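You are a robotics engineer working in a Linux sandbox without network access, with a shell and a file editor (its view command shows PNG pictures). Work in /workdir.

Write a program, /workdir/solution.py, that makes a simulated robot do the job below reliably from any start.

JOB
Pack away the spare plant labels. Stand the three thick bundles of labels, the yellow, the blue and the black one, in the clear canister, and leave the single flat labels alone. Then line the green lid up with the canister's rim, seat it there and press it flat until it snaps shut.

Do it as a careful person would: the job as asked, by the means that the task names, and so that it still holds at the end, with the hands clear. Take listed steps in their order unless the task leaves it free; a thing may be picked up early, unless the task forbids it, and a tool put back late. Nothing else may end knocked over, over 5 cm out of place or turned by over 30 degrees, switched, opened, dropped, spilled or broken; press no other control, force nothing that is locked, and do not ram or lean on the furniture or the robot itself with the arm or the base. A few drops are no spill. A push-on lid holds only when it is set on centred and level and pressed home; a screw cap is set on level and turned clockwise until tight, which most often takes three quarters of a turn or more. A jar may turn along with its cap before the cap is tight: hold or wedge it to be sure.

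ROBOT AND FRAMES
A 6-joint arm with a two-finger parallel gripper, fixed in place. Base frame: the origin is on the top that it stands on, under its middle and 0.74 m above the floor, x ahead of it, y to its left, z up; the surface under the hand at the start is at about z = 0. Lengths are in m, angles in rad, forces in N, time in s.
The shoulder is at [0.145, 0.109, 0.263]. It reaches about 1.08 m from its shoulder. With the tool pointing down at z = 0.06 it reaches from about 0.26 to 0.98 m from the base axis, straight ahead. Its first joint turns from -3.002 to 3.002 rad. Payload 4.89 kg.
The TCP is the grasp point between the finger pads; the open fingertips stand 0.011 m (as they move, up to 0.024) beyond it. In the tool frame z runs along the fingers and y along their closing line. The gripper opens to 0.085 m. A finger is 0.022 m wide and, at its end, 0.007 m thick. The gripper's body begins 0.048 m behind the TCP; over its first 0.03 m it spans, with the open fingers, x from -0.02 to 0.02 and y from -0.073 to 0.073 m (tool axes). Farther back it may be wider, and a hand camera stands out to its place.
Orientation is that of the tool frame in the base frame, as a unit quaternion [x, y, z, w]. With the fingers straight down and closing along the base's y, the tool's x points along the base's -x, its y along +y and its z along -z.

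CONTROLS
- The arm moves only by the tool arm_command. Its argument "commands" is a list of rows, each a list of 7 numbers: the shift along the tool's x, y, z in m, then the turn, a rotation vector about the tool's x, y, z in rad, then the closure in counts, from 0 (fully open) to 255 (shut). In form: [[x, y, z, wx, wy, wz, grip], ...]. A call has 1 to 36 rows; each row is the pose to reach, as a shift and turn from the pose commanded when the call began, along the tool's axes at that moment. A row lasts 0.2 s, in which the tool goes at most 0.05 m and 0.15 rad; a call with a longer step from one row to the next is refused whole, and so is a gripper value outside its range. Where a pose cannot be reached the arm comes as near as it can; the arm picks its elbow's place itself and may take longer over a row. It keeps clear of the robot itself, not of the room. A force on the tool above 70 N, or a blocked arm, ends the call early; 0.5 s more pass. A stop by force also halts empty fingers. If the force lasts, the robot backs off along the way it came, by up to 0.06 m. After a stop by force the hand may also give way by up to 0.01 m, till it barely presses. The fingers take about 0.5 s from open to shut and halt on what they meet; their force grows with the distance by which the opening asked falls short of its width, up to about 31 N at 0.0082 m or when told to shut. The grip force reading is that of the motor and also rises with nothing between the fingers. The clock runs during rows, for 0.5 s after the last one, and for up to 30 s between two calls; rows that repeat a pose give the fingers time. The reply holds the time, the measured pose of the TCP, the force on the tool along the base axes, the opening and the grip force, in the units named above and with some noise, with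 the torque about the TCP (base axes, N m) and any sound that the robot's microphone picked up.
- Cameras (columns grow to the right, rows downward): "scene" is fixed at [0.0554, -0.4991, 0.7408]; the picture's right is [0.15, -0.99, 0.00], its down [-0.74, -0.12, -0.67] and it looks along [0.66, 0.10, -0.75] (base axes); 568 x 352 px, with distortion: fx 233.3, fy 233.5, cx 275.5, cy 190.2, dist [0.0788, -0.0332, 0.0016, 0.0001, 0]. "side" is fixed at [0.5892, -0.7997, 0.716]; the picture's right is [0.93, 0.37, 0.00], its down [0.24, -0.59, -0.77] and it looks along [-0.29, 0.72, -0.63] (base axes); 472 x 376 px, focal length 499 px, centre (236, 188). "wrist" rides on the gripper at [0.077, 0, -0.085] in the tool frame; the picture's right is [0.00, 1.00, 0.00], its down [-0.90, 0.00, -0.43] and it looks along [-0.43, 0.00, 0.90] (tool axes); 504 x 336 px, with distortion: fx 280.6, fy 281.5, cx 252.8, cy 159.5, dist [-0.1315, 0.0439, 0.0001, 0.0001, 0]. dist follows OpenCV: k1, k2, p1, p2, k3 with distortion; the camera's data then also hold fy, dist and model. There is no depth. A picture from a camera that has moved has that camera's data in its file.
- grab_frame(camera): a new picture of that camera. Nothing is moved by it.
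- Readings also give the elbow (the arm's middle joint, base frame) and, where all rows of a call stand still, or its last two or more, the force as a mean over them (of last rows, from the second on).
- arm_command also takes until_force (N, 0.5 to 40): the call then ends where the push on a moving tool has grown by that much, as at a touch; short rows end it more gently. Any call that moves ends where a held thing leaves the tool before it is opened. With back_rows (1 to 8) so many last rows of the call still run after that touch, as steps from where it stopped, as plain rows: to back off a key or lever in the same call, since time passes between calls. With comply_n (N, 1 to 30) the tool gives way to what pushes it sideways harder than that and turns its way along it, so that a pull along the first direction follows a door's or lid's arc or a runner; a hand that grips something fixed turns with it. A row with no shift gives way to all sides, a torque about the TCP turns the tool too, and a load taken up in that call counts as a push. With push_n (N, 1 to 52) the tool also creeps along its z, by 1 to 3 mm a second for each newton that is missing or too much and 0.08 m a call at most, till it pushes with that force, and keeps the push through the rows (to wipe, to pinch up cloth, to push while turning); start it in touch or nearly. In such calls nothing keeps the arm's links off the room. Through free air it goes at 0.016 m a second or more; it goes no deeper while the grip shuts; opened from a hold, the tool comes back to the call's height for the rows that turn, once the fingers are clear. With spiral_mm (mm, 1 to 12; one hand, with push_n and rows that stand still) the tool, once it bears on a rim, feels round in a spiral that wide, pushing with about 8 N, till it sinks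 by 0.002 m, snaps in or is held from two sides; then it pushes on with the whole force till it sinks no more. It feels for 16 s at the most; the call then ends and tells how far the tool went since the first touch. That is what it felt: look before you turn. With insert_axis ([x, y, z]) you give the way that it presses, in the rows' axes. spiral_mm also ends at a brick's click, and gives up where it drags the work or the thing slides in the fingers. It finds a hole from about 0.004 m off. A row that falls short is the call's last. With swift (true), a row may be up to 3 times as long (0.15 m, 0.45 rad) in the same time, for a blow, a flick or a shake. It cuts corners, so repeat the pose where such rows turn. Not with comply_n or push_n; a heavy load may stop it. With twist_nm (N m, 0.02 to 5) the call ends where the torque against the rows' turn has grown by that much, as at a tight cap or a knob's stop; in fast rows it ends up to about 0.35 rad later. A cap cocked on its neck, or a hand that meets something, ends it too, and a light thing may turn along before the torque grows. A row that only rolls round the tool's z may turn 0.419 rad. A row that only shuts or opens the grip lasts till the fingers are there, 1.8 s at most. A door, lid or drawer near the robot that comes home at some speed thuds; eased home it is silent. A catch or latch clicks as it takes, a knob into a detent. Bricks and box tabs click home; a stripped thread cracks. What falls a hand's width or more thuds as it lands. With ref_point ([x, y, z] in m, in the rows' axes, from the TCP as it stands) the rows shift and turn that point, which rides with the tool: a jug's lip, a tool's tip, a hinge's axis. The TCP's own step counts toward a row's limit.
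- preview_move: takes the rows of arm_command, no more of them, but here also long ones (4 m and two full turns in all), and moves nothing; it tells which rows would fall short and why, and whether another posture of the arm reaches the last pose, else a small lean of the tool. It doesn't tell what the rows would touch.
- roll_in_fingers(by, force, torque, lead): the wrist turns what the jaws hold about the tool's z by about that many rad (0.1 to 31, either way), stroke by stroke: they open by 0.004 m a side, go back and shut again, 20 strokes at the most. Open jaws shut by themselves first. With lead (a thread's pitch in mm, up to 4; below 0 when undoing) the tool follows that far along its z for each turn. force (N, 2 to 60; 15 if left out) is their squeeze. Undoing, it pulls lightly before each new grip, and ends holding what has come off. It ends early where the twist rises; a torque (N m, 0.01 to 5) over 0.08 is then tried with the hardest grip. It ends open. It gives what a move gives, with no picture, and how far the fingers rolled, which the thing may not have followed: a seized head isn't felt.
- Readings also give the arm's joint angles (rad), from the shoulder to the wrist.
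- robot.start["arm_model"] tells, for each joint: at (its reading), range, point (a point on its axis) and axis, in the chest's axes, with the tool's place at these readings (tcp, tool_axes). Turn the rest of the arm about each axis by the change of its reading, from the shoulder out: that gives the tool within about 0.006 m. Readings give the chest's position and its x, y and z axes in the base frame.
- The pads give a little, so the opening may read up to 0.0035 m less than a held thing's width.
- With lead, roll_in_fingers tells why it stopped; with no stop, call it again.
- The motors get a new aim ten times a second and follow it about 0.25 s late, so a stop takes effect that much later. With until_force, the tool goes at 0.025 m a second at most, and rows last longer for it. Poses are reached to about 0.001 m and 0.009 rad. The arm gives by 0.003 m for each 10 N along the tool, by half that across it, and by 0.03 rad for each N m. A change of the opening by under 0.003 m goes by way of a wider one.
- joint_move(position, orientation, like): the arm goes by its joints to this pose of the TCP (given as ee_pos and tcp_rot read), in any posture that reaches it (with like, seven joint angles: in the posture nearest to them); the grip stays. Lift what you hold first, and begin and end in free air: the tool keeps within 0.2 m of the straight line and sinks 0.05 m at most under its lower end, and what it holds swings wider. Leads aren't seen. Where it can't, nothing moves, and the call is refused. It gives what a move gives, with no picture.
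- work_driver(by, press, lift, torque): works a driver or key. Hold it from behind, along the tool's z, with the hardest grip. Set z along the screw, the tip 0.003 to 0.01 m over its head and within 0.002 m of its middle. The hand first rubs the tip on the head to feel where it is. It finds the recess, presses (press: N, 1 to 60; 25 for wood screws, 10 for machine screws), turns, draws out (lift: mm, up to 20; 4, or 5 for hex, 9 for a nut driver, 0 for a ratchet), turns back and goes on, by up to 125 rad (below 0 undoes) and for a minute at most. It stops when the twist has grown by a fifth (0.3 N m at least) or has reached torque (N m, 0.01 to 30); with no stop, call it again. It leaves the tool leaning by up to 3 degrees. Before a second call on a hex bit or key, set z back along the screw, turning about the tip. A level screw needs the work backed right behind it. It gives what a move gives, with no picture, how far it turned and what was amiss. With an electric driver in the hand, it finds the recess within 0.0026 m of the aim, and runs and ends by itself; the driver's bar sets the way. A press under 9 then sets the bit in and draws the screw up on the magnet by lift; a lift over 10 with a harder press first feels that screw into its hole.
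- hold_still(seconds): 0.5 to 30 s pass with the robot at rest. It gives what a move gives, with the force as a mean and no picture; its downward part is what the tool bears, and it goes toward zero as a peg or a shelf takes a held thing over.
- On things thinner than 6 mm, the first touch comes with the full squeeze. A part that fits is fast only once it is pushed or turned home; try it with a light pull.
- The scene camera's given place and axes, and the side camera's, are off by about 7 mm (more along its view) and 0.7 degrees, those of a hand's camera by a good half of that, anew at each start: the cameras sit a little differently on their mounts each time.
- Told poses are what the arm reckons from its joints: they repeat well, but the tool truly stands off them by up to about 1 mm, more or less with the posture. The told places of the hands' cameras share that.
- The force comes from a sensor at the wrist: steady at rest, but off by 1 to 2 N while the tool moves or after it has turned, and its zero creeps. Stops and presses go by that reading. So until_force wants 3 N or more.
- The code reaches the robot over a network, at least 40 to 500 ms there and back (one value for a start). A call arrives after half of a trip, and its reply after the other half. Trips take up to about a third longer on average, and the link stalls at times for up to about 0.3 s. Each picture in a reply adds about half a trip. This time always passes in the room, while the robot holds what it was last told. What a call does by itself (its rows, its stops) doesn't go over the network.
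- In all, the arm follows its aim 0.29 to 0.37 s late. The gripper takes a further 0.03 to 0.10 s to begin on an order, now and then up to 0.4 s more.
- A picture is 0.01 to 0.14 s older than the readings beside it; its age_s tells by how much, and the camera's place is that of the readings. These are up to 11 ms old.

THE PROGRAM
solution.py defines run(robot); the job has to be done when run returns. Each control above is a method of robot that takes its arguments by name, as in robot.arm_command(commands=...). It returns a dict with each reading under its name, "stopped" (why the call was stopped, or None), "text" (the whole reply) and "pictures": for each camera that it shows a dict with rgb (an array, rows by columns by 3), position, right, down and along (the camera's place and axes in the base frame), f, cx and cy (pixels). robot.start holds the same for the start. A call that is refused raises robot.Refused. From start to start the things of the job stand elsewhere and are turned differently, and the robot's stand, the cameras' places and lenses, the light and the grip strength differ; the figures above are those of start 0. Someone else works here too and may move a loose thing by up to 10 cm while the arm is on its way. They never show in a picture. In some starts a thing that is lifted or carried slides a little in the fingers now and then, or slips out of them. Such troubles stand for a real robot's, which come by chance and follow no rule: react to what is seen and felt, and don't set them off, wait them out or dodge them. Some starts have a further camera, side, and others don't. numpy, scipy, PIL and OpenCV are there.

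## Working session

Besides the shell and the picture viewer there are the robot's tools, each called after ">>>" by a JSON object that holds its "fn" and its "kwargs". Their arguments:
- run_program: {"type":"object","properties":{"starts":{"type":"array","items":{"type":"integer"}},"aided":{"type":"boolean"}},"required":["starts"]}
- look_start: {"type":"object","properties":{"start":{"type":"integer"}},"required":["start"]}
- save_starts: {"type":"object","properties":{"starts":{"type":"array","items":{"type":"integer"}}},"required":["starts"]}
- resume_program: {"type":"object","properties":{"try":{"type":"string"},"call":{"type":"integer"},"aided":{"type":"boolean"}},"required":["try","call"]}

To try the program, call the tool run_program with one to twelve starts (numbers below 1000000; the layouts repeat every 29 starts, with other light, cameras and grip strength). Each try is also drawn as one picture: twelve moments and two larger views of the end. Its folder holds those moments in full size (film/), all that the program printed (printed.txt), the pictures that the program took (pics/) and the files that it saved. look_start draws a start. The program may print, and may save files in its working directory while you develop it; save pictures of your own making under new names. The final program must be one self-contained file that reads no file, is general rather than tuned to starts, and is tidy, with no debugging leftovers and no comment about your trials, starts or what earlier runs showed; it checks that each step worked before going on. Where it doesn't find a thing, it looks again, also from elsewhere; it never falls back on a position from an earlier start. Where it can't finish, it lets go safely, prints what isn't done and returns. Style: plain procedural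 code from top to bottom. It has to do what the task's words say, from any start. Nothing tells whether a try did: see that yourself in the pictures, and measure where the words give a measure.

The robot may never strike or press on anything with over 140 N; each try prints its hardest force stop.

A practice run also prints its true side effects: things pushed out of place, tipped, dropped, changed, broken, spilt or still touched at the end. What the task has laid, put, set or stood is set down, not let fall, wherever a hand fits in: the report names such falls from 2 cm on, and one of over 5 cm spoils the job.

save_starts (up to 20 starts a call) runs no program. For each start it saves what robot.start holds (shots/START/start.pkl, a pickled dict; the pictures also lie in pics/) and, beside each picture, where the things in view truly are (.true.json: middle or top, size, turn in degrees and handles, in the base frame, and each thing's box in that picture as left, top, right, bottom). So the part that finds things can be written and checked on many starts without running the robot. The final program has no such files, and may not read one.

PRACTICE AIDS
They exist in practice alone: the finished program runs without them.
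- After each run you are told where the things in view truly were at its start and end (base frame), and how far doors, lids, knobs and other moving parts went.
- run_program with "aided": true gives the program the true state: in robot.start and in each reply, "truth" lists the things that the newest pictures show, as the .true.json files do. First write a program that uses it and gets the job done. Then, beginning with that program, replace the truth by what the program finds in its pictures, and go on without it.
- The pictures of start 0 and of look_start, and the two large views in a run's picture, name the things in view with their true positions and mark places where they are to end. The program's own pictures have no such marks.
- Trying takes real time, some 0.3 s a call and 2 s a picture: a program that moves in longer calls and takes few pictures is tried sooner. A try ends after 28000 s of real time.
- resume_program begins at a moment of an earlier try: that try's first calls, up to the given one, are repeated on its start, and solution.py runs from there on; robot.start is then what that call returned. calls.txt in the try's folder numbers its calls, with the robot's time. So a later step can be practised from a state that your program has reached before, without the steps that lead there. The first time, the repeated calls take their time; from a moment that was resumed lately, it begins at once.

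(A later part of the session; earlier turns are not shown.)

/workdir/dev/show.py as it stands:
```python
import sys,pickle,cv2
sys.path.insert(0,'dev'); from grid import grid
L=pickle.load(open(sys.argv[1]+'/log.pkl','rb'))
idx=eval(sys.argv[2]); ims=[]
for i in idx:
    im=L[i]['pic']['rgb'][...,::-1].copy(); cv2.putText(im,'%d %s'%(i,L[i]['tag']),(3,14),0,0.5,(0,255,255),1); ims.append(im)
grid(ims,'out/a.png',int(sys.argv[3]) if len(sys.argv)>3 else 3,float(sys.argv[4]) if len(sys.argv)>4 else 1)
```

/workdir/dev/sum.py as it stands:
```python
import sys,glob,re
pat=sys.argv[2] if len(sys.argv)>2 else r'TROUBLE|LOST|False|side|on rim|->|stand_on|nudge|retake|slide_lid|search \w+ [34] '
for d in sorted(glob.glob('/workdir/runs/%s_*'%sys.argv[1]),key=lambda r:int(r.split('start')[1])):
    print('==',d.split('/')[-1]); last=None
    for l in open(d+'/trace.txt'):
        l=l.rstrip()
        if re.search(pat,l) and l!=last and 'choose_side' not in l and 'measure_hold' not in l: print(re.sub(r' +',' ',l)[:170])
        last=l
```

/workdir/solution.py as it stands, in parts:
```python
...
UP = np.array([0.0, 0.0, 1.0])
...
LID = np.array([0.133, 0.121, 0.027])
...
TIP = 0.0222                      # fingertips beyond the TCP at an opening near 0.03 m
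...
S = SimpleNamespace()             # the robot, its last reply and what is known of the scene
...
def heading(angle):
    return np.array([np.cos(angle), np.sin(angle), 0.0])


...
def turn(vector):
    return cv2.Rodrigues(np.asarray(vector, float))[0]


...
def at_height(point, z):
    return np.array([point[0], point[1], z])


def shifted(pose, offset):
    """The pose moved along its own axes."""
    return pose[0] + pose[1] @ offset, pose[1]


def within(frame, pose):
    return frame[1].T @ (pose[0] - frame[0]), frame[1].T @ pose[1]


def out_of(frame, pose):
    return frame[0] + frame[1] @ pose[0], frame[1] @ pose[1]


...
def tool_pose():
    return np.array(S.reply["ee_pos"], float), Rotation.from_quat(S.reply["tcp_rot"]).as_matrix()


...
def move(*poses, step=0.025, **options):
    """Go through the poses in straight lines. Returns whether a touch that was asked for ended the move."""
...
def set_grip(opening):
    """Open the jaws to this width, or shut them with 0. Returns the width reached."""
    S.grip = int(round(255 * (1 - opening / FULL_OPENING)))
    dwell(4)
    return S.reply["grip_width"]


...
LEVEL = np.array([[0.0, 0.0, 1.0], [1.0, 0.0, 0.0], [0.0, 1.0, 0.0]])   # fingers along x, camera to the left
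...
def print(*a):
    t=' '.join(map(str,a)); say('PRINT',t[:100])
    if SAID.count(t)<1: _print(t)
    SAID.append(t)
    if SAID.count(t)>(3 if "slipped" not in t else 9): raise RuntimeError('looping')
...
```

>>> {"fn": "run_program", "kwargs": {"starts": [12,15,16,17,18,19,20,21], "aided": true}}

```text
start 12: the program ran to its end; ended at 506 s after 285 calls; force stops 0; side effects: canister/cap is still touched; picture: runs/049_start12/film.png
truly, at the start (base frame, m): bundle of plant labels middle [0.613, -0.141, 0.069], turned 144.0 degrees; label canister middle [0.609, -0.252, 0.092], turned -154.0 degrees; bundle of plant labels middle [0.3, -0.176, 0.069], turned 154.0 degrees; bundle of plant labels middle [0.348, -0.093, 0.069], turned -41.0 degrees; plant mister trigger middle [0.829, 0.235, 0.18], turned to -0.0 degrees (shut 0.0, open 20.0)
truly, at the end (base frame, m): bundle of plant labels middle [0.627, -0.292, 0.073], turned 119.0 degrees; label canister middle [0.614, -0.267, 0.092], turned -150.0 degrees; bundle of plant labels middle [0.6, -0.241, 0.073], turned 120.0 degrees; bundle of plant labels middle [0.614, -0.266, 0.073], turned -60.0 degrees; canister lid middle [0.605, -0.241, 0.227], turned -142.0 degrees; plant label middle [0.47, -0.115, 0.001], turned 178.0 degrees; plant label middle [0.466, -0.082, 0.001], turned -175.0 degrees; wooden dibber middle [0.66, -0.067, 0.007], turned -96.0 degrees; plant label middle [0.462, -0.049, 0.001], turned 178.0 degrees; marker cap middle [0.749, -0.203, 0.01], turned 176.0 degrees; garden marker middle [0.745, -0.257, 0.009], turned 176.0 degrees; plant label middle [0.458, -0.016, 0.001], turned -177.0 degrees; seed packet middle [0.371, -0.388, 0.001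], turned -4.0 degrees; seed packet middle [0.817, -0.394, 0.02], turned -175.0 degrees; sponge middle [0.785, 0.06, 0.016]; soil block middle [0.518, -0.556, 0.026], turned 176.0 degrees
truly, parts that move: plant mister trigger turns from 0 (shut) to 20 (open) degrees: -0 at the start, -0 to -0 on the way, -0 at the end; soil blocker plunger slides from 0 (shut) to 53 (open) mm: -0 at the start, -0 to -0 on the way, -0 at the end
the lid slipped out
                                                         ^^^^^^^^^^^^^^^^^^^^^^^^^^^^^^^^
RuntimeError: looping lay_lid

start 15: the program ran to its end; ended at 618 s after 387 calls; force stops 0; side effects: none; picture: runs/049_start15/film.png
truly, at the start (base frame, m): bundle of plant labels middle [0.455, -0.091, 0.069], turned 151.0 degrees; label canister middle [0.45, -0.435, 0.092], turned 26.0 degrees; bundle of plant labels middle [0.31, -0.267, 0.069], turned -28.0 degrees; bundle of plant labels middle [0.571, -0.221, 0.069], turned -10.0 degrees
truly, at the end (base frame, m): bundle of plant labels middle [0.463, -0.459, 0.073], turned 116.0 degrees; label canister middle [0.451, -0.435, 0.092], turned 25.0 degrees; bundle of plant labels middle [0.439, -0.407, 0.073], turned -65.0 degrees; bundle of plant labels middle [0.452, -0.434, 0.073], turned -64.0 degrees
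truly, parts that move: plant mister trigger turns from 0 (shut) to 20 (open) degrees: -0 at the start, -0 to -0 on the way, -0 at the end
the lid slipped out
the lid is not to be seen
the held thing left the tool; the commanded pose is now the measured one
r('looping')
                                                       ^^^^^^^^^^^^^^^^^^^^^^^^^^^^^
RuntimeError: looping

start 16: the program ran to its end; ended at 574 s after 386 calls; force stops 0; side effects: none; picture: runs/049_start16/film.png
truly, at the start (base frame, m): bundle of plant labels middle [0.646, -0.484, 0.069], turned -41.0 degrees; label canister middle [0.306, -0.528, 0.092], turned -148.0 degrees; bundle of plant labels middle [0.33, -0.386, 0.069], turned 156.0 degrees; bundle of plant labels middle [0.332, -0.18, 0.069], turned -65.0 degrees
truly, at the end (base frame, m): bundle of plant labels middle [0.322, -0.552, 0.073], turned -59.0 degrees; label canister middle [0.307, -0.529, 0.092], turned -149.0 degrees; bundle of plant labels middle [0.291, -0.503, 0.073], turned 121.0 degrees; bundle of plant labels middle [0.306, -0.527, 0.073], turned -59.0 degrees
truly, parts that move: plant mister trigger turns from 0 (shut) to 20 (open) degrees: -0 at the start, -0 to -0 on the way, -0 at the end
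stopped in row 2: the arm was blocked; the commanded pose is now the measured one
stopped in row 4: the arm was blocked (hand on something outside); the commanded pose is now the measured one
stopped in row 4: the arm was blocked; the commanded pose is now the measured one
the lid is not to be seen
r('looping')
                                                       ^^^^^^^^^^^^^^^^^^^^^^^^^^^^^
RuntimeError: looping

start 17: the program ran to its end; ended at 363 s after 192 calls; force stops 0; side effects: none; picture: runs/049_start17/film.png
truly, at the start (base frame, m): bundle of plant labels middle [0.684, -0.256, 0.069], turned -134.0 degrees; label canister middle [0.42, -0.431, 0.092], turned -157.0 degrees; bundle of plant labels middle [0.286, -0.251, 0.069], turned 59.0 degrees; bundle of plant labels middle [0.334, -0.069, 0.069], turned 126.0 degrees; plant label middle [0.454, -0.194, 0.001], turned 138.0 degrees; plant mister trigger middle [0.894, -0.278, 0.18], turned to -0.0 degrees (shut 0.0, open 20.0); plant label middle [0.433, -0.22, 0.001], turned 133.0 degrees; canister lid middle [0.594, -0.042, 0.014], turned 135.0 degrees; plant label middle [0.413, -0.246, 0.001], turned 140.0 degrees; wooden dibber middle [0.56, -0.373, 0.007], turned -141.0 degrees; plant label middle [0.392, -0.272, 0.001], turned 133.0 degrees
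truly, at the end (base frame, m): bundle of plant labels middle [0.438, -0.453, 0.073], turned 114.0 degrees; label canister middle [0.426, -0.426, 0.092], turned -156.0 degrees; bundle of plant labels middle [0.411, -0.4, 0.073], turned 114.0 degrees; bundle of plant labels middle [0.426, -0.427, 0.073], turned 114.0 degrees; canister lid middle [0.426, -0.426, 0.179], turned -157.0 degrees; marker cap middle [0.528, -0.532, 0.01], turned 131.0 degrees; garden marker middle [0.487, -0.567, 0.009], turned 131.0 degrees; wooden dibber middle [0.56, -0.373, 0.007], turned -141.0 degrees; plant label middle [0.392, -0.272, 0.001], turned 133.0 degrees; plant label middle [0.413, -0.246, 0.001], turned 140.0 degrees; plant label middle [0.433, -0.22, 0.001], turned 133.0 degrees; plant label middle [0.454, -0.194, 0.001], turned 138.0 degrees; seed packet middle [0.441, -0.715, 0.02], turned 140.0 degrees
truly, parts that move: plant mister trigger turns from 0 (shut) to 20 (open) degrees: -0 at the start, -0 to -0 on the way, -0 at the end
Done: the three bundles stand in the canister, and its lid has snapped shut.

start 18: the program ran to its end; ended at 506 s after 306 calls; force stops 0; side effects: none; picture: runs/049_start18/film.png
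truly, at the start (base frame, m): bundle of plant labels middle [0.77, -0.295, 0.069], turned -8.0 degrees; label canister middle [0.416, -0.436, 0.092], turned -5.0 degrees; bundle of plant labels middle [0.211, -0.337, 0.069], turned -12.0 degrees; bundle of plant labels middle [0.451, -0.154, 0.069], turned 38.0 degrees
truly, at the end (base frame, m): bundle of plant labels middle [0.42, -0.472, 0.073], turned -91.0 degrees; label canister middle [0.418, -0.444, 0.092], turned 0.0 degrees; bundle of plant labels middle [0.417, -0.417, 0.073], turned 90.0 degrees; bundle of plant labels middle [0.419, -0.444, 0.073], turned 89.0 degrees; canister lid middle [0.418, -0.436, 0.178], turned 180.0 degrees; plant mister trigger middle [0.894, -0.278, 0.18], turned to -0.0 degrees (shut 0.0, open 20.0); wooden dibber middle [0.56, -0.373, 0.007], turned -141.0 degrees; plant mister middle [0.866, -0.265, 0.112], turned 155.0 degrees; sponge middle [0.739, -0.371, 0.016]
truly, parts that move: plant mister trigger turns from 0 (shut) to 20 (open) degrees: -0 at the start, -0 to -0 on the way, -0 at the end; soil blocker plunger slides from 0 (shut) to 53 (open) mm: -0 at the start, -0 to -0 on the way, -0 at the end
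the black bundle slipped out
the jaws did not close on the right thing
a move was refused: it found no way there; nothing moved
r('looping')
                                                       ^^^^^^^^^^^^^^^^^^^^^^^^^^^^^
RuntimeError: looping

start 19: the program ran to its end; ended at 517 s after 307 calls; force stops 0; side effects: dibber was pushed out of place; picture: runs/049_start19/film.png
truly, at the start (base frame, m): bundle of plant labels middle [0.412, -0.141, 0.069], turned 122.0 degrees; label canister middle [0.272, -0.542, 0.092], turned 75.0 degrees; bundle of plant labels middle [0.211, -0.274, 0.069], turned -7.0 degrees; bundle of plant labels middle [0.496, -0.274, 0.069], turned 133.0 degrees
truly, at the end (base frame, m): bundle of plant labels middle [0.286, -0.582, 0.073], turned 165.0 degrees; label canister middle [0.258, -0.575, 0.092], turned 75.0 degrees; bundle of plant labels middle [0.23, -0.566, 0.073], turned -15.0 degrees; bundle of plant labels middle [0.258, -0.574, 0.073], turned -15.0 degrees; canister lid middle [0.258, -0.575, 0.179], turned 75.0 degrees; soil block middle [0.154, -0.663, 0.026], turned 130.0 degrees; soil block middle [0.189, -0.703, 0.026], turned 132.0 degrees; soil block middle [0.115, -0.618, 0.026], turned 131.0 degrees; soil block middle [0.225, -0.744, 0.026], turned 131.0 degrees; soil block middle [0.117, -0.694, 0.026], turned 132.0 degrees; soil block middle [0.153, -0.735, 0.026], turned 131.0 degrees; soil block middle [0.078, -0.649, 0.026], turned 131.0 degrees; soil block middle [0.188, -0.775, 0.026], turned 132.0 degrees; soil block middle [0.08, -0.725, 0.026], turned 130.0 degrees; soil block middle [0.116, -0.766, 0.026], turned 131.0 degrees; soil block middle [0.04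, -0.679, 0.026], turned 131.0 degrees
truly, parts that move: plant mister trigger turns from 0 (shut) to 20 (open) degrees: -0 at the start, -0 to -0 on the way, -0 at the end; soil blocker plunger slides from 0 (shut) to 53 (open) mm: -0 at the start, -0 to -0 on the way, -0 at the end
the blue bundle slipped out
the black bundle slipped out
Done: the three bundles stand in the canister, and its lid has snapped shut.

start 20: the program ran to its end; ended at 630 s after 428 calls; force stops 0; side effects: canister/cap on the floor; picture: runs/049_start20/film.png
truly, at the start (base frame, m): bundle of plant labels middle [0.718, -0.162, 0.069], turned -65.0 degrees; label canister middle [0.324, -0.542, 0.092], turned -58.0 degrees; bundle of plant labels middle [0.285, -0.23, 0.069], turned -8.0 degrees; bundle of plant labels middle [0.31, -0.18, 0.069], turned -6.0 degrees
truly, at the end (base frame, m): bundle of plant labels middle [0.35, -0.527, 0.073], turned -147.0 degrees; label canister middle [0.324, -0.542, 0.092], turned -58.0 degrees; bundle of plant labels middle [0.299, -0.555, 0.073], turned 31.0 degrees; bundle of plant labels middle [0.325, -0.541, 0.073], turned 32.0 degrees
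truly, parts that move: plant mister trigger turns from 0 (shut) to 20 (open) degrees: -0 at the start, -0 to -0 on the way, -0 at the end
the yellow bundle slipped out
the lid slipped out
the lid is not to be seen
r('looping')
                                                       ^^^^^^^^^^^^^^^^^^^^^^^^^^^^^
RuntimeError: looping

start 21: the program ran to its end; ended at 515 s after 291 calls; force stops 0; side effects: canister was pushed out of place; picture: runs/049_start21/film.png
truly, at the start (base frame, m): bundle of plant labels middle [0.674, -0.158, 0.069], turned 70.0 degrees; label canister middle [0.318, -0.393, 0.092], turned -155.0 degrees; bundle of plant labels middle [0.204, -0.235, 0.069], turned -120.0 degrees; bundle of plant labels middle [0.38, -0.086, 0.069], turned 141.0 degrees
truly, at the end (base frame, m): bundle of plant labels middle [0.409, -0.385, 0.073], turned -62.0 degrees; label canister middle [0.396, -0.358, 0.092], turned -152.0 degrees; bundle of plant labels middle [0.381, -0.334, 0.073], turned -61.0 degrees; bundle of plant labels middle [0.395, -0.36, 0.073], turned 118.0 degrees; canister lid middle [0.396, -0.359, 0.18], turned -153.0 degrees; seed packet middle [0.129, -0.395, 0.001], turned -49.0 degrees; plant label middle [0.4, -0.264, 0.001], turned 146.0 degrees; plant label middle [0.413, -0.246, 0.001], turned 140.0 degrees; plant label middle [0.433, -0.22, 0.001], turned 133.0 degrees; soil block middle [0.115, -0.618, 0.026], turned 131.0 degrees; soil block middle [0.154, -0.663, 0.026], turned 130.0 degrees; plant label middle [0.454, -0.194, 0.001], turned 138.0 degrees; wooden dibber middle [0.56, -0.373, 0.007], turned -141.0 degrees; soil block middle [0.189, -0.703, 0.026], turned 132.0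 degrees; soil block middle [0.078, -0.649, 0.026], turned 131.0 degrees; soil block middle [0.117, -0.694, 0.026], turned 132.0 degrees
truly, parts that move: soil blocker plunger slides from 0 (shut) to 53 (open) mm: -0 at the start, -0 to -0 on the way, -0 at the end
the lid did not follow the fingers
                                                     ^^^^^^^^^^^^^^^^^^^^^^^^^^^^^^^^
RuntimeError: looping inspect_lid
```

```bash
cd /workdir; python3 dev/sum.py 049 'TROUBLE|LOST|False|side|on rim|->|stand_on|nudge|retake|Error'
```

```text
== 049_start12
18 117s stand_on_table
33 274s side -62 short 5 0.17
35 301s side -62 short 5 0.17
39 353s on rim [-19.1 3.3 -5.3] [ 0.1 -0.8 -3.1] true [-18.3 1. -6. ] | lid e[ 2 -2 1] y0.2 t0/0 | can 0.69 e[ 0 -4 0] y5.3 t0/0
41 378s on rim [ 5.4 -1.6 -3.6] [ 0.1 -0.8 -4.9] true [-0.8 0.6 -4. ] | lid e[ 2 -3 0] y0.6 t0/0 | can 0.76 e[1 3 0] y4.4 t0/0
43 402s on rim [-2.9 0.2 4.1] [ -0.9 -10.7 -10.2] true [-4.2 -0.5 3. ] | lid e[ 1 -2 1] y-0.4 t10/10 | can 0.72 e[ 0 -1 0] y9.8 t0/0
43 402s retake_lid
44 426s TROUBLE the lid slipped out
49 461s on rim [ -8.5 -10.2 10.6] [ 8.4 -10.5 -4.1] true [-14.5 -4.9 10. ] | lid e[ 1 -2 1] y-0.5 t13/13 | can 0.75 e[1 6 0] y10.8 t0/0
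49 461s retake_lid
52 496s on rim [-22.3 8.5 3.9] [-9.2 1. -4.8] true [-25.3 10.8 3. ] | lid e[ 2 -2 1] y-0.6 t9/9 | can 0.68 e[2 2 0] y12.2 t0/0
52 496s retake_lid
RuntimeError: looping lay_lid
== 049_start15
28 233s side 24 long 0 0.00
30 271s side 24 long 0 0.00
31 294s TROUBLE the lid slipped out
34 314s search lid 3 False 0.00/0.00
48 373s search lid 14 False 0.11/0.06
51 396s search lid 3 False 0.00/0.00
65 456s search lid 14 False 0.42/0.07
68 479s search lid 3 False 0.00/0.00
82 536s search lid 14 False 0.43/0.08
85 560s search lid 3 False 0.00/0.00
99 617s search lid 14 False 0.41/0.08
 if SAID.count(t)>(3 if "slipped" not in t else 9): raise RuntimeError('looping')
RuntimeError: looping
== 049_start16
28 221s side 32 long 5 0.43
30 254s side 32 long 5 0.43
32 296s TROUBLE stopped in row 2: the arm was blocked; the commanded pose is now the measured one
33 304s TROUBLE stopped in row 4: the arm was blocked (hand on something outside); the commanded pose is now the measured one
33 304s PRINT stopped in row 4: the arm was blocked (hand on something outside); the commanded pose is now the mea
36 325s search lid 3 False 0.39/0.08
50 378s search lid 14 False 0.24/0.16
53 395s search lid 3 False 0.38/0.08
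67 443s search lid 14 False 0.23/0.16
70 460s search lid 3 False 0.33/0.08
84 511s search lid 14 False 0.22/0.14
87 528s search lid 3 False 0.38/0.08
101 574s search lid 14 False 0.22/0.14
 if SAID.count(t)>(3 if "slipped" not in t else 9): raise RuntimeError('looping')
RuntimeError: looping
== 049_start17
28 229s side 22 long 0 0.00
30 265s side 22 long 0 0.00
34 314s on rim [-22.9 3.2 -5.8] [-0.3 -0.3 -3.2] true [-19.7 2.7 -6. ] | lid e[0 0 0] y0.2 t0/0 | can 0.73 e[3 1 0] y3.4 t0/0
36 341s on rim [-2.7 1.5 -3.9] [-0.3 -0.2 -4.4] true [ 0. 0. -4.] | lid e[-1 0 0] y-0.1 t0/0 | can 0.79 e[2 0 0] y3.3 t0/0
37 362s -> True
== 049_start18
18 104s stand_on_table
31 236s TROUBLE the black bundle slipped out
38 295s side -94 short 10 0.35
40 324s side -94 short 10 0.35
44 375s on rim [-14.5 2.5 -5.4] [-0.2 -0.8 4. ] true [-14.1 -0.1 -6. ] | lid e[ 0 -1 1] y-1.4 t0/0 | can 0.64 e[-3 -1 0] y-5.3 t0/0
46 400s on rim [-9.5 0.1 -4.8] [-1.3 -0.7 2.7] true [-7.9 -1.5 -6. ] | lid e[1 2 1] y-9.2 t1/0 | can 0.65 e[-1 1 0] y-11.9 t0/0
46 412s TROUBLE the jaws did not close on the right thing
49 439s TROUBLE a move was refused: it found no way there; nothing moved
52 461s TROUBLE a move was refused: it found no way there; nothing moved
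55 483s TROUBLE a move was refused: it found no way there; nothing moved
58 506s TROUBLE a move was refused: it found no way there; nothing moved
 if SAID.count(t)>(3 if "slipped" not in t else 9): raise RuntimeError('looping')
RuntimeError: looping
== 049_start19
22 150s TROUBLE the blue bundle slipped out
27 184s stand_on_table
36 281s TROUBLE the black bundle slipped out
43 339s side -104 long 0 0.09
45 373s side -104 long 0 0.09
49 422s on rim [-27.6 5.7 -4.8] [-0.3 -0.7 1.2] true [-22.8 -0.5 -6. ] | lid e[-1 -2 1] y0.7 t0/0 | can 0.71 e[-8 -4 0] y-1.5 t0/0
51 447s on rim [-4.9 5.4 -3.3] [-0.2 -0.6 0.3] true [ 1. 0.3 -4. ] | lid e[-1 -1 1] y0.3 t0/0 | can 0.72 e[-8 -5 0] y0.0 t0/0
53 470s on rim [-4.6 5. -3.2] [-0.3 -0.6 -0.4] true [ 0. 0. -4.] | lid e[-1 -1 1] y0.5 t0/0 | can 0.76 e[-7 -4 0] y0.9 t0/0
55 494s on rim [-4.1 4.7 -3.4] [-0.2 -0.6 -0.3] true [ 0.2 -1. -4. ] | lid e[-1 -2 1] y0.4 t0/0 | can 0.74 e[-8 -4 0] y0.7 t0/0
56 517s -> True
== 049_start20
18 118s TROUBLE the yellow bundle slipped out
27 191s stand_on_table
38 302s side 32 short 0 0.00
40 331s side 32 short 0 0.00
41 354s TROUBLE the lid slipped out
44 374s search lid 3 False 0.09/0.00
58 422s search lid 14 False 0.00/0.00
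61 440s search lid 3 False 0.11/0.00
75 489s search lid 14 False 0.00/0.00
78 507s search lid 3 False 0.08/0.00
92 561s search lid 14 False 0.00/0.00
95 580s search lid 3 False 0.09/0.00
109 630s search lid 14 False 0.00/0.00
 if SAID.count(t)>(3 if "slipped" not in t else 9): raise RuntimeError('looping')
RuntimeError: looping
== 049_start21
28 226s side 26 long 20 0.70
30 261s side 26 long 20 0.70
32 283s confirm lid 0.04 e[-55 63 -1] y-2.9 t0/0 LOST
32 283s TROUBLE the lid did not follow the fingers
35 304s side 26 long 20 0.70
39 349s on rim [-25.6 0.3 -4.3] [-0.3 -0.4 0.3] true [-20.6 0.5 -6. ] | lid e[1 0 2] y-0.6 t0/0 | can 0.69 e[5 2 0] y-0.8 t0/0
41 374s on rim [-5.6 0.7 -2.5] [-0.4 -0.3 1.2] true [ 0. 0. -4.] | lid e[0 0 2] y-1.0 t0/0 | can 0.70 e[6 1 0] y-3.2 t0/0
43 398s on rim [-5.7 0.4 -2.6] [-0.5 -0.5 1.1] true [ 0. 0. -4.] | lid e[1 0 1] y-1.5 t0/0 | can 0.72 e[6 1 0] y-3.5 t0/0
45 422s on rim [-6.2 0.9 -2.5] [-0.4 -0.4 2.3] true [ 0. 0. -4.] | lid e[ 0 -1 1] y-1.1 t0/0 | can 0.67 e[6 1 0] y-4.3 t0/0
47 446s on rim [-9.2 2.6 -2.7] [-0.5 -0.5 3. ] true [ 0. 0. -4.] | lid e[ 1 -1 1] y-2.6 t0/0 | can 0.62 e[11 0 0] y-5.6 t0/0
49 471s on rim [-7.7 1. -2.7] [-0.7 -0.5 3.5] true [-0.3 -0.9 -4. ] | lid e[ 1 -1 1] y-3.5 t0/0 | can 0.60 e[ 9 -1 0] y-7.9 t0/0
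51 496s on rim [-6.9 0.7 -2.7] [-0.8 -0.6 3.8] true [-1. 0.3 -4. ] | lid e[ 2 -2 1] y-5.0 t0/0 | can 0.62 e[ 8 -1 0] y-8.8 t0/0
RuntimeError: looping inspect_lid
```

```bash
cd /workdir; for s in 15 20; do echo == $s; grep -n -A3 "fetch_lid" runs/049_start$s/trace.txt | tail -5; done; awk '$2>270 && $2<300' runs/049_start15/calls.txt; echo; awk '$2>330 && $2<358' runs/049_start20/calls.txt; ls runs/049_start15/film; python3 dev/show.py runs/049_start15 "[31,32,33,34,40,41,42,43,44]" 3 0.85
```

```text
== 15
--
41:30 271s fetch_lid
42-31 290s lay_lid
43-31 294s   TROUBLE the lid slipped out
44-31 294s PRINT the lid slipped out
== 20
--
57:40 331s fetch_lid
58-41 348s lay_lid
59-41 354s   TROUBLE the lid slipped out
60-41 354s PRINT the lid slipped out
140 271.0 s arm_command
141 271.2 s grab_frame
142 274.2 s arm_command
143 276.9 s arm_command
144 278.9 s joint_move
145 280.7 s joint_move
146 284.3 s arm_command
147 285.4 s arm_command
148 285.6 s grab_frame
149 288.2 s arm_command
150 290.1 s arm_command
151 293.7 s arm_command
152 294.9 s arm_command
153 298.1 s joint_move

187 330.7 s arm_command
188 330.8 s grab_frame
189 333.2 s arm_command
190 335.8 s arm_command
191 337.6 s joint_move
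192 339.3 s joint_move
193 342.8 s arm_command
194 343.8 s arm_command
195 343.9 s grab_frame
196 346.2 s arm_command
197 348.0 s arm_command
198 351.5 s arm_command
199 353.9 s joint_move
200 354.7 s arm_command
201 356.7 s arm_command
00_0s.png
01_23s.png
02_47s.png
03_79s.png
04_117s.png
05_156s.png
06_214s.png
07_266s.png
08_331s.png
09_411s.png
10_508s.png
11_618s.png
```

View /workdir/out/a.png

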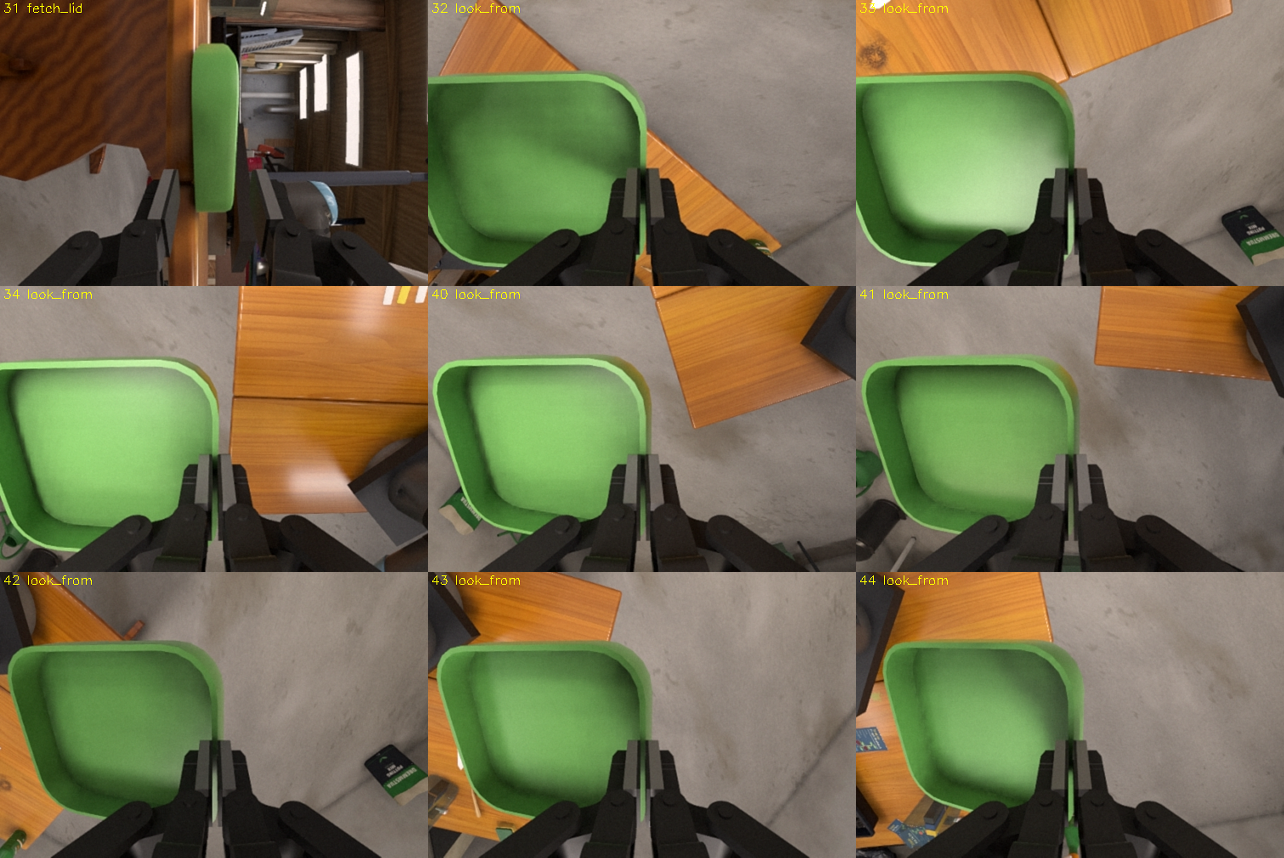

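```bash
cd /workdir; cat > dev/x1.py <<'E'


def run(robot):
    S.robot, S.reply, S.grip, S.held, S.snapped = robot, robot.start, 141, None, False
    def lid():
        T=robot.grab_frame(camera='wrist')['truth']; t=[t for t in T if 'lid' in t['name']]
        return t[0] if t else None
    t=lid(); print(t)
    p,R=tool_pose(); way=R[:,2]
    def frame():
        t=lid(); L=turn(UP*np.radians(t['yaw'])); L=L if L[:,0]@way>0 else L*[-1,-1,1]
        return at_height(t['centre'],0.0135),L
    set_grip(0.055)
    out=[]
    for y,depth in [(0,10),(-30,8),(-40,8),(-45,8),(-50,8),(-55,8),(-60,8),(-66,12),(-66,18),(-66,24),(-66,30),(-55,16),(-50,16)]:
        F=frame()
        def pose(d,z): return out_of(F,(np.array([d/1000-0.0665-0.0205,y/1000,z]),LEVEL))
        move(pose(-10,0.008),pose(depth,0.008),step=0.01); move(pose(depth,0.014+0.006),step=0.004)
        t=lid(); out.append((y,depth,t['tilt'],t['centre'][2]))
        move(pose(depth,0.008),pose(-10,0.008),step=0.005)
    print(out)
E
cat src/*.py dev/x1.py > solution.py
```

```text
(no output)
```

>>> {"fn": "resume_program", "kwargs": {"try": "runs/049_start15", "call": 148, "aided": true}}

```text
start 15: the program crashed; ended at 351 s after 47 calls; force stops 0; side effects: none; picture: runs/050_start15/film.png
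truly, at the start (base frame, m): bundle of plant labels middle [0.455, -0.091, 0.069], turned 151.0 degrees; label canister middle [0.45, -0.435, 0.092], turned 26.0 degrees; bundle of plant labels middle [0.31, -0.267, 0.069], turned -28.0 degrees; bundle of plant labels middle [0.571, -0.221, 0.069], turned -10.0 degrees
truly, at the end (base frame, m): bundle of plant labels middle [0.463, -0.459, 0.073], turned 116.0 degrees; label canister middle [0.451, -0.435, 0.092], turned 25.0 degrees; bundle of plant labels middle [0.439, -0.407, 0.073], turned -65.0 degrees; bundle of plant labels middle [0.452, -0.434, 0.073], turned -64.0 degrees; canister lid middle [0.499, 0.143, 0.014], turned 68.0 degrees; plant label middle [0.454, -0.194, 0.001], turned 138.0 degrees
truly, parts that move: plant mister trigger turns from 0 (shut) to 20 (open) degrees: -0 at the start, -0 to -0 on the way, -0 at the end
{'name': 'canister lid', 'centre': [0.498, 0.144, 0.014], 'size': [0.133, 0.121, 0.027], 'yaw': 68.0, 'tilt': 0, 'foot_top_z': [0.0, 0.027]}
Traceback (most recent call last):
  File "solution.py", line 1440, in run
    move(pose(depth,0.008),pose(-10,0.008),step=0.005)
    ~~~~^^^^^^^^^^^^^^^^^^^^^^^^^^^^^^^^^^^^^^^^^^^^^^
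  File "solution.py", line 251, in move
    stopped = follow(path(poses, step), **options)
  File "solution.py", line 234, in follow
    raise Trouble("the arm fell short of a pose")
<run_path>.Trouble: the arm fell short of a pose
```

```bash
cd /workdir; python3 - <<'E'
s=open('dev/x1.py').read()
s=s.replace("t=lid(); out.append((y,depth,t['tilt'],t['centre'][2]))","t=lid(); print((y,depth,t['tilt'],t['centre'][2]),end=' ')")
s=s.replace("[(0,10),(-30,8),(-40,8),(-45,8),(-50,8),(-55,8),(-60,8),(-66,12),(-66,18),(-66,24),(-66,30),(-55,16),(-50,16)]","[(0,10),(30,8),(40,8),(45,8),(50,8),(55,8),(60,8),(66,12),(66,16),(66,20),(66,24),(66,28),(55,14),(60,14)]")
s=s.replace("    print(out)\n","")
open('dev/x1.py','w').write(s)
E
cat src/*.py dev/x1.py > solution.py; grep "slide_lid\|side" runs/049_start15/trace.txt; python3 dev/show.py runs/049_start15 "[29,30,31]" 3 0.85
```

```text
28 233s choose_side
28 233s   side 24 long 0 0.00
28 233s slide_lid
30 271s choose_side
30 271s   side 24 long 0 0.00
```

>>> {"fn": "resume_program", "kwargs": {"try": "runs/049_start15", "call": 148, "aided": true}}

```text
start 15: the program ran to its end; ended at 386 s after 72 calls; force stops 0; side effects: none; picture: runs/051_start15/film.png
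truly, at the start (base frame, m): bundle of plant labels middle [0.455, -0.091, 0.069], turned 151.0 degrees; label canister middle [0.45, -0.435, 0.092], turned 26.0 degrees; bundle of plant labels middle [0.31, -0.267, 0.069], turned -28.0 degrees; bundle of plant labels middle [0.571, -0.221, 0.069], turned -10.0 degrees
truly, at the end (base frame, m): bundle of plant labels middle [0.463, -0.459, 0.073], turned 116.0 degrees; label canister middle [0.451, -0.435, 0.092], turned 25.0 degrees; bundle of plant labels middle [0.439, -0.407, 0.073], turned -65.0 degrees; bundle of plant labels middle [0.452, -0.434, 0.073], turned -64.0 degrees; canister lid middle [0.498, 0.143, 0.014], turned 69.0 degrees; plant label middle [0.454, -0.194, 0.001], turned 138.0 degrees
{'name': 'canister lid', 'centre': [0.498, 0.144, 0.014], 'size': [0.133, 0.121, 0.027], 'yaw': 68.0, 'tilt': 0, 'foot_top_z': [0.0, 0.027]}
(0, 10, 2, 0.016) (30, 8, 2, 0.016) (40, 8, 2, 0.016) (45, 8, 2, 0.016) (50, 8, 0, 0.014) (55, 8, 0, 0.014) (60, 8, 0, 0.014) (66, 12, 0, 0.014) (66, 16, 0, 0.014) (66, 20, 0, 0.014) (66, 24, 2, 0.016) (66, 28, 3, 0.016) (55, 14, 0, 0.014) (60, 14, 0, 0.014)
```

```bash
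cd /workdir; cat > dev/x1.py <<'E'


def run(robot):
    S.robot, S.reply, S.grip, S.held, S.snapped = robot, robot.start, 141, None, False
    def lid():
        T=robot.grab_frame(camera='wrist')['truth']; t=[t for t in T if 'lid' in t['name']]
        return t[0] if t else None
    p,R=tool_pose(); way=R[:,2]
    t=lid(); L=turn(UP*np.radians(t['yaw'])); sz=LID
    if abs(L[:,0]@way)<0.7: L=L@turn(UP*np.pi/2); sz=LID[[1,0,2]]
    L=L if L[:,0]@way>0 else L*[-1,-1,1]
    F=at_height(t['centre'],0.0135),L
    if CORNER:
        phi=np.radians(20); mid=np.array([0.0143-sz[0]/2,sz[1]/2-0.0143,0])
        hold=out_of(F,(mid+(0.01875-TIP)*heading(phi),turn(UP*phi)@LEVEL))
    else: hold=out_of(F,(np.array([0.014-sz[0]/2-TIP,0,0]),LEVEL))
    move(shifted(hold,[0,0,-0.06]),step=0.01); move(hold,step=0.006); print(set_grip(0))
    def rep():
        t=lid(); print((round(tool_pose()[0][2],2),S.reply['grip_width'],t and t['tilt'],t and np.round(1000*within(tool_pose(),(np.array(t['centre']),L))[0]).astype(int).tolist()),end=' ')
    rep()
    for off in ([0,0,0.08],[0,0,0.15],[-0.07,-0.07,0.22],[-0.14,-0.14,0.3],[-0.07,-0.07,0.3],[-0.14,-0.14,0.2],[-0.07,-0.07,0.3],[-0.14,-0.14,0.2]):
        try: move((hold[0]+off,hold[1]))
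        except Trouble as e: print(e)
        rep()
E
(cat src/*.py dev/x1.py; echo "CORNER=False") > solution.py
```

```text
(no output)
```

>>> {"fn": "resume_program", "kwargs": {"try": "runs/049_start15", "call": 148, "aided": true}}

```text
start 15: the program ran to its end; ended at 313 s after 21 calls; force stops 0; side effects: canister/cap is still touched; picture: runs/052_start15/film.png
truly, at the start (base frame, m): bundle of plant labels middle [0.455, -0.091, 0.069], turned 151.0 degrees; label canister middle [0.45, -0.435, 0.092], turned 26.0 degrees; bundle of plant labels middle [0.31, -0.267, 0.069], turned -28.0 degrees; bundle of plant labels middle [0.571, -0.221, 0.069], turned -10.0 degrees
truly, at the end (base frame, m): bundle of plant labels middle [0.463, -0.459, 0.073], turned 116.0 degrees; label canister middle [0.451, -0.435, 0.092], turned 25.0 degrees; bundle of plant labels middle [0.439, -0.407, 0.073], turned -65.0 degrees; bundle of plant labels middle [0.452, -0.434, 0.073], turned -64.0 degrees; canister lid middle [0.358, 0.005, 0.212], turned 69.0 degrees; plant label middle [0.454, -0.194, 0.001], turned 138.0 degrees; plant label middle [0.433, -0.22, 0.001], turned 133.0 degrees; plant label middle [0.413, -0.246, 0.001], turned 140.0 degrees; plant label middle [0.392, -0.272, 0.001], turned 133.0 degrees
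0.0266
(np.float64(0.01), 0.0266, 0, [0, 0, 76]) (np.float64(0.09), 0.0266, 0, [0, 0, 75]) (np.float64(0.16), 0.0266, 1, [0, -1, 74]) (np.float64(0.23), 0.0266, 0, [0, 0, 75]) (np.float64(0.31), 0.0266, 0, [0, -1, 75]) (np.float64(0.31), 0.0266, 1, [0, -1, 75]) (np.float64(0.21), 0.0266, 1, [0, -1, 74]) (np.float64(0.31), 0.0266, 0, [0, -2, 75]) (np.float64(0.21), 0.0266, 1, [-1, -1, 74])
```

```bash
cd /workdir; (cat src/*.py dev/x1.py; echo "CORNER=True") > solution.py
```

```text
(no output)
```

>>> {"fn": "resume_program", "kwargs": {"try": "runs/049_start15", "call": 148, "aided": true}}

```text
start 15: the program ran to its end; ended at 313 s after 21 calls; force stops 0; side effects: canister/cap is still touched; picture: runs/053_start15/film.png
truly, at the start (base frame, m): bundle of plant labels middle [0.455, -0.091, 0.069], turned 151.0 degrees; label canister middle [0.45, -0.435, 0.092], turned 26.0 degrees; bundle of plant labels middle [0.31, -0.267, 0.069], turned -28.0 degrees; bundle of plant labels middle [0.571, -0.221, 0.069], turned -10.0 degrees
truly, at the end (base frame, m): bundle of plant labels middle [0.463, -0.459, 0.073], turned 116.0 degrees; label canister middle [0.451, -0.435, 0.092], turned 25.0 degrees; bundle of plant labels middle [0.439, -0.407, 0.073], turned -65.0 degrees; bundle of plant labels middle [0.452, -0.434, 0.073], turned -64.0 degrees; canister lid middle [0.357, 0.003, 0.213], turned 68.0 degrees; plant label middle [0.454, -0.194, 0.001], turned 138.0 degrees; plant label middle [0.433, -0.22, 0.001], turned 133.0 degrees; plant label middle [0.413, -0.246, 0.001], turned 140.0 degrees; plant label middle [0.392, -0.272, 0.001], turned 133.0 degrees
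0.0274
(np.float64(0.01), 0.0274, 0, [-61, 0, 37]) (np.float64(0.09), 0.0266, 0, [-61, 0, 37]) (np.float64(0.16), 0.0266, 0, [-61, 0, 36]) (np.float64(0.23), 0.0266, 0, [-62, 0, 36]) (np.float64(0.31), 0.0266, 0, [-61, 0, 36]) (np.float64(0.31), 0.0266, 0, [-61, 0, 37]) (np.float64(0.21), 0.0266, 0, [-61, 0, 36]) (np.float64(0.31), 0.0266, 0, [-61, -1, 37]) (np.float64(0.21), 0.0266, 0, [-61, 0, 37])
```

```bash
cd /workdir; python3 - <<'E'
s=open('dev/x1.py').read()
s=s[:s.index("    F=at_height")]+'''    for cycle in range(10):
        t=lid()
        if not t or t['tilt']>5 or t['centre'][2]>0.02 or t['centre'][2]<0: print('lost',t); break
        L=turn(UP*np.radians(t['yaw']))
        if sz[0]<sz[1]: L=L@turn(UP*np.pi/2)
        L=L if L[:,0]@way>0 else L*[-1,-1,1]
        F=at_height(t['centre'],0.0135),L
        if cycle==0: F0=F
        if CORNER:
            phi=np.radians(20); mid=np.array([0.0143-sz[0]/2,sz[1]/2-0.0143,0])
            rel=mid+(0.01875-TIP)*heading(phi),turn(UP*phi)@LEVEL
        else: rel=np.array([0.014-sz[0]/2-TIP,0,0]),LEVEL
        hold=out_of(F,rel)
        move(shifted(hold,[0,0,-0.05]),step=0.01); move(hold,step=0.006); set_grip(0)
        def rep():
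            t=lid(); print(S.reply['grip_width'],t and t['tilt'],t and np.round(1000*within(tool_pose(),(np.array(t['centre']),L))[0]).astype(int).tolist(),end=' | ')
            return t and t['tilt']<20 and S.reply['grip_width']>0.02
        back=out_of(F0,rel)
        try:
            move((hold[0]+[0,0,0.3],hold[1]),(hold[0]+[-0.14,-0.14,0.3],hold[1]))
            if not rep(): break
            move((back[0]+[0,0,0.3],back[1]),(back[0]+[0,0,0.05],back[1])); ok=rep(); print()
            if not ok: break
            move(back,step=0.006)
        except Trouble as e: print(e); rep(); break
        set_grip(0.04); move(shifted(back,[0,0,-0.05]),step=0.01)
'''
open('dev/x1.py','w').write(s)
E
(cat src/*.py dev/x1.py; echo "CORNER=False") > solution.py
```

```text
(no output)
```

>>> {"fn": "resume_program", "kwargs": {"try": "runs/049_start15", "call": 148, "aided": true}}

```text
start 15: the program ran to its end; ended at 346 s after 29 calls; force stops 0; side effects: canister/cap is still touched; picture: runs/054_start15/film.png
truly, at the start (base frame, m): bundle of plant labels middle [0.455, -0.091, 0.069], turned 151.0 degrees; label canister middle [0.45, -0.435, 0.092], turned 26.0 degrees; bundle of plant labels middle [0.31, -0.267, 0.069], turned -28.0 degrees; bundle of plant labels middle [0.571, -0.221, 0.069], turned -10.0 degrees
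truly, at the end (base frame, m): bundle of plant labels middle [0.463, -0.459, 0.073], turned 116.0 degrees; label canister middle [0.451, -0.435, 0.092], turned 25.0 degrees; bundle of plant labels middle [0.439, -0.407, 0.073], turned -65.0 degrees; bundle of plant labels middle [0.452, -0.434, 0.073], turned -64.0 degrees; canister lid middle [0.376, 0.048, 0.247], turned -37.0 degrees; plant label middle [0.454, -0.194, 0.001], turned 138.0 degrees; plant label middle [0.433, -0.22, 0.001], turned 133.0 degrees; plant label middle [0.413, -0.246, 0.001], turned 140.0 degrees
0.0274 1 [0, 0, 76] | 0.0266 1 [0, 0, 76] | 
0.0263 5 [-1, -7, 73] | 0.0263 6 [-1, -6, 73] | 
0.0032 90 [0, -65, 26] |
```

```bash
cd /workdir; (cat src/*.py dev/x1.py; echo "CORNER=True") > solution.py
```

```text
(no output)
```

>>> {"fn": "resume_program", "kwargs": {"try": "runs/049_start15", "call": 148, "aided": true}}

```text
start 15: the program ran to its end; ended at 527 s after 111 calls; force stops 0; side effects: none; picture: runs/055_start15/film.png
truly, at the start (base frame, m): bundle of plant labels middle [0.455, -0.091, 0.069], turned 151.0 degrees; label canister middle [0.45, -0.435, 0.092], turned 26.0 degrees; bundle of plant labels middle [0.31, -0.267, 0.069], turned -28.0 degrees; bundle of plant labels middle [0.571, -0.221, 0.069], turned -10.0 degrees
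truly, at the end (base frame, m): bundle of plant labels middle [0.463, -0.459, 0.073], turned 116.0 degrees; label canister middle [0.451, -0.435, 0.092], turned 25.0 degrees; bundle of plant labels middle [0.439, -0.407, 0.073], turned -65.0 degrees; bundle of plant labels middle [0.452, -0.434, 0.073], turned -64.0 degrees; canister lid middle [0.498, 0.143, 0.014], turned 68.0 degrees; plant label middle [0.454, -0.194, 0.001], turned 138.0 degrees
0.0266 0 [-60, 0, 37] | 0.0266 1 [-61, -2, 35] | 
0.0274 1 [-61, 0, 38] | 0.0266 1 [-61, -1, 39] | 
0.0266 1 [-60, -2, 37] | 0.0266 1 [-61, -2, 38] | 
0.0274 0 [-60, 1, 36] | 0.0274 1 [-60, 0, 36] | 
0.0266 1 [-61, -1, 37] | 0.0266 1 [-62, -1, 37] | 
0.0266 1 [-62, -1, 36] | 0.0266 1 [-62, -1, 37] | 
0.0266 1 [-63, -1, 38] | 0.0266 1 [-63, -2, 39] | 
0.0266 1 [-62, -1, 38] | 0.0266 1 [-62, -2, 38] | 
0.0266 1 [-63, -2, 38] | 0.0266 1 [-63, -1, 39] | 
0.0274 1 [-61, 0, 38] | 0.0274 1 [-61, 0, 39] |
```

>>> {"fn": "resume_program", "kwargs": {"try": "runs/049_start20", "call": 195, "aided": true}}

```text
start 20: the program ran to its end; ended at 569 s after 111 calls; force stops 0; side effects: none; picture: runs/056_start20/film.png
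truly, at the start (base frame, m): bundle of plant labels middle [0.718, -0.162, 0.069], turned -65.0 degrees; label canister middle [0.324, -0.542, 0.092], turned -58.0 degrees; bundle of plant labels middle [0.285, -0.23, 0.069], turned -8.0 degrees; bundle of plant labels middle [0.31, -0.18, 0.069], turned -6.0 degrees
truly, at the end (base frame, m): bundle of plant labels middle [0.35, -0.527, 0.073], turned -147.0 degrees; label canister middle [0.324, -0.542, 0.092], turned -58.0 degrees; bundle of plant labels middle [0.299, -0.555, 0.073], turned 31.0 degrees; bundle of plant labels middle [0.325, -0.541, 0.073], turned 32.0 degrees; canister lid middle [0.496, 0.141, 0.014], turned 152.0 degrees; plant label middle [0.454, -0.194, 0.001], turned 138.0 degrees
truly, parts that move: plant mister trigger turns from 0 (shut) to 20 (open) degrees: -0 at the start, -0 to -0 on the way, -0 at the end
0.0272 0 [-66, 0, 29] | 0.0268 1 [-66, -1, 30] | 
0.0276 4 [-65, -5, 29] | 0.0276 4 [-65, -5, 30] | 
0.0268 1 [-65, 0, 29] | 0.0268 0 [-65, 0, 30] | 
0.0268 1 [-65, -1, 29] | 0.0268 1 [-65, -2, 29] | 
0.0268 1 [-64, -1, 30] | 0.0268 1 [-65, -2, 30] | 
0.0268 0 [-66, 1, 30] | 0.0268 0 [-65, 0, 29] | 
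0.0272 1 [-65, 1, 30] | 0.0268 1 [-65, -2, 30] | 
0.0272 2 [-64, -2, 30] | 0.0272 2 [-64, -3, 30] | 
0.0268 1 [-64, -2, 29] | 0.0268 1 [-65, -1, 29] | 
0.0268 0 [-65, 0, 29] | 0.0268 0 [-65, 0, 30] |
```

```bash
cd /workdir; sed -n '/choose_side/,$p' runs/049_start16/trace.txt | head -24 | cut -c1-160; awk '$2>255 && $2<306' runs/049_start16/calls.txt | tr '\n' ';'; python3 dev/show.py runs/049_start16 "[31,32,33,34]" 2 1.2
```

```text
28 221s choose_side
28 221s   side 32 long 5 0.43
28 221s fetch_lid
28 221s slide_lid
29 237s   confirm lid 0.53 e[ 1 -1 -1] y-0.2 t0/0 
30 254s   confirm lid 0.56 e[ 1  0 -1] y0.1 t0/0 
30 254s choose_side
30 254s   side 32 long 5 0.43
30 254s fetch_lid
31 272s lay_lid
32 284s measure_hold
32 284s   hold [-6. -3. 76.] e[ 0  0 -3] y0.3 t3/1
32 296s   TROUBLE stopped in row 2: the arm was blocked; the commanded pose is now the measured one
32 296s PRINT stopped in row 2: the arm was blocked; the commanded pose is now the measured one
32 300s inspect_lid
33 304s   TROUBLE stopped in row 4: the arm was blocked (hand on something outside); the commanded pose is now the measured one
33 304s PRINT stopped in row 4: the arm was blocked (hand on something outside); the commanded pose is now the mea
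33 305s PRINT stopped in row 4: the arm was blocked; the commanded pose is now the measured one
36 325s   search lid 3 False 0.39/0.08  
36 325s   confirm canister 0.61 e[0 0 0] y-0.3 t0/0 
36 325s   confirm yellow 0.88 e[ 0 -1  0] y0.5 t0/0 
36 325s   confirm blue 0.84 e[0 0 0] y-0.1 t0/0 
36 325s   confirm black 0.85 e[0 0 0] y-0.5 t0/0 
50 378s   search lid 14 False 0.24/0.16  
139 257.1 s arm_command;140 259.6 s arm_command;141 261.5 s joint_move;142 263.3 s joint_move;143 266.8 s arm_command;144 267.8 s arm_command;145 267.9 s grab_frame;146 270.5 s arm_command;147 272.3 s arm_command;148 275.9 s arm_command;149 277.7 s joint_move;150 279.6 s joint_move;151 281.6 s joint_move;152 283.2 s arm_command;153 284.1 s arm_command;154 284.3 s grab_frame;155 286.2 s arm_command;156 292.9 s arm_command;157 294.7 s arm_command;158 295.7 s arm_command;159 297.3 s arm_command;160 299.5 s arm_command;161 301.3 s arm_command;162 302.2 s arm_command;163 302.4 s grab_frame;164 304.1 s arm_command;165 305.4 s arm_command;
```

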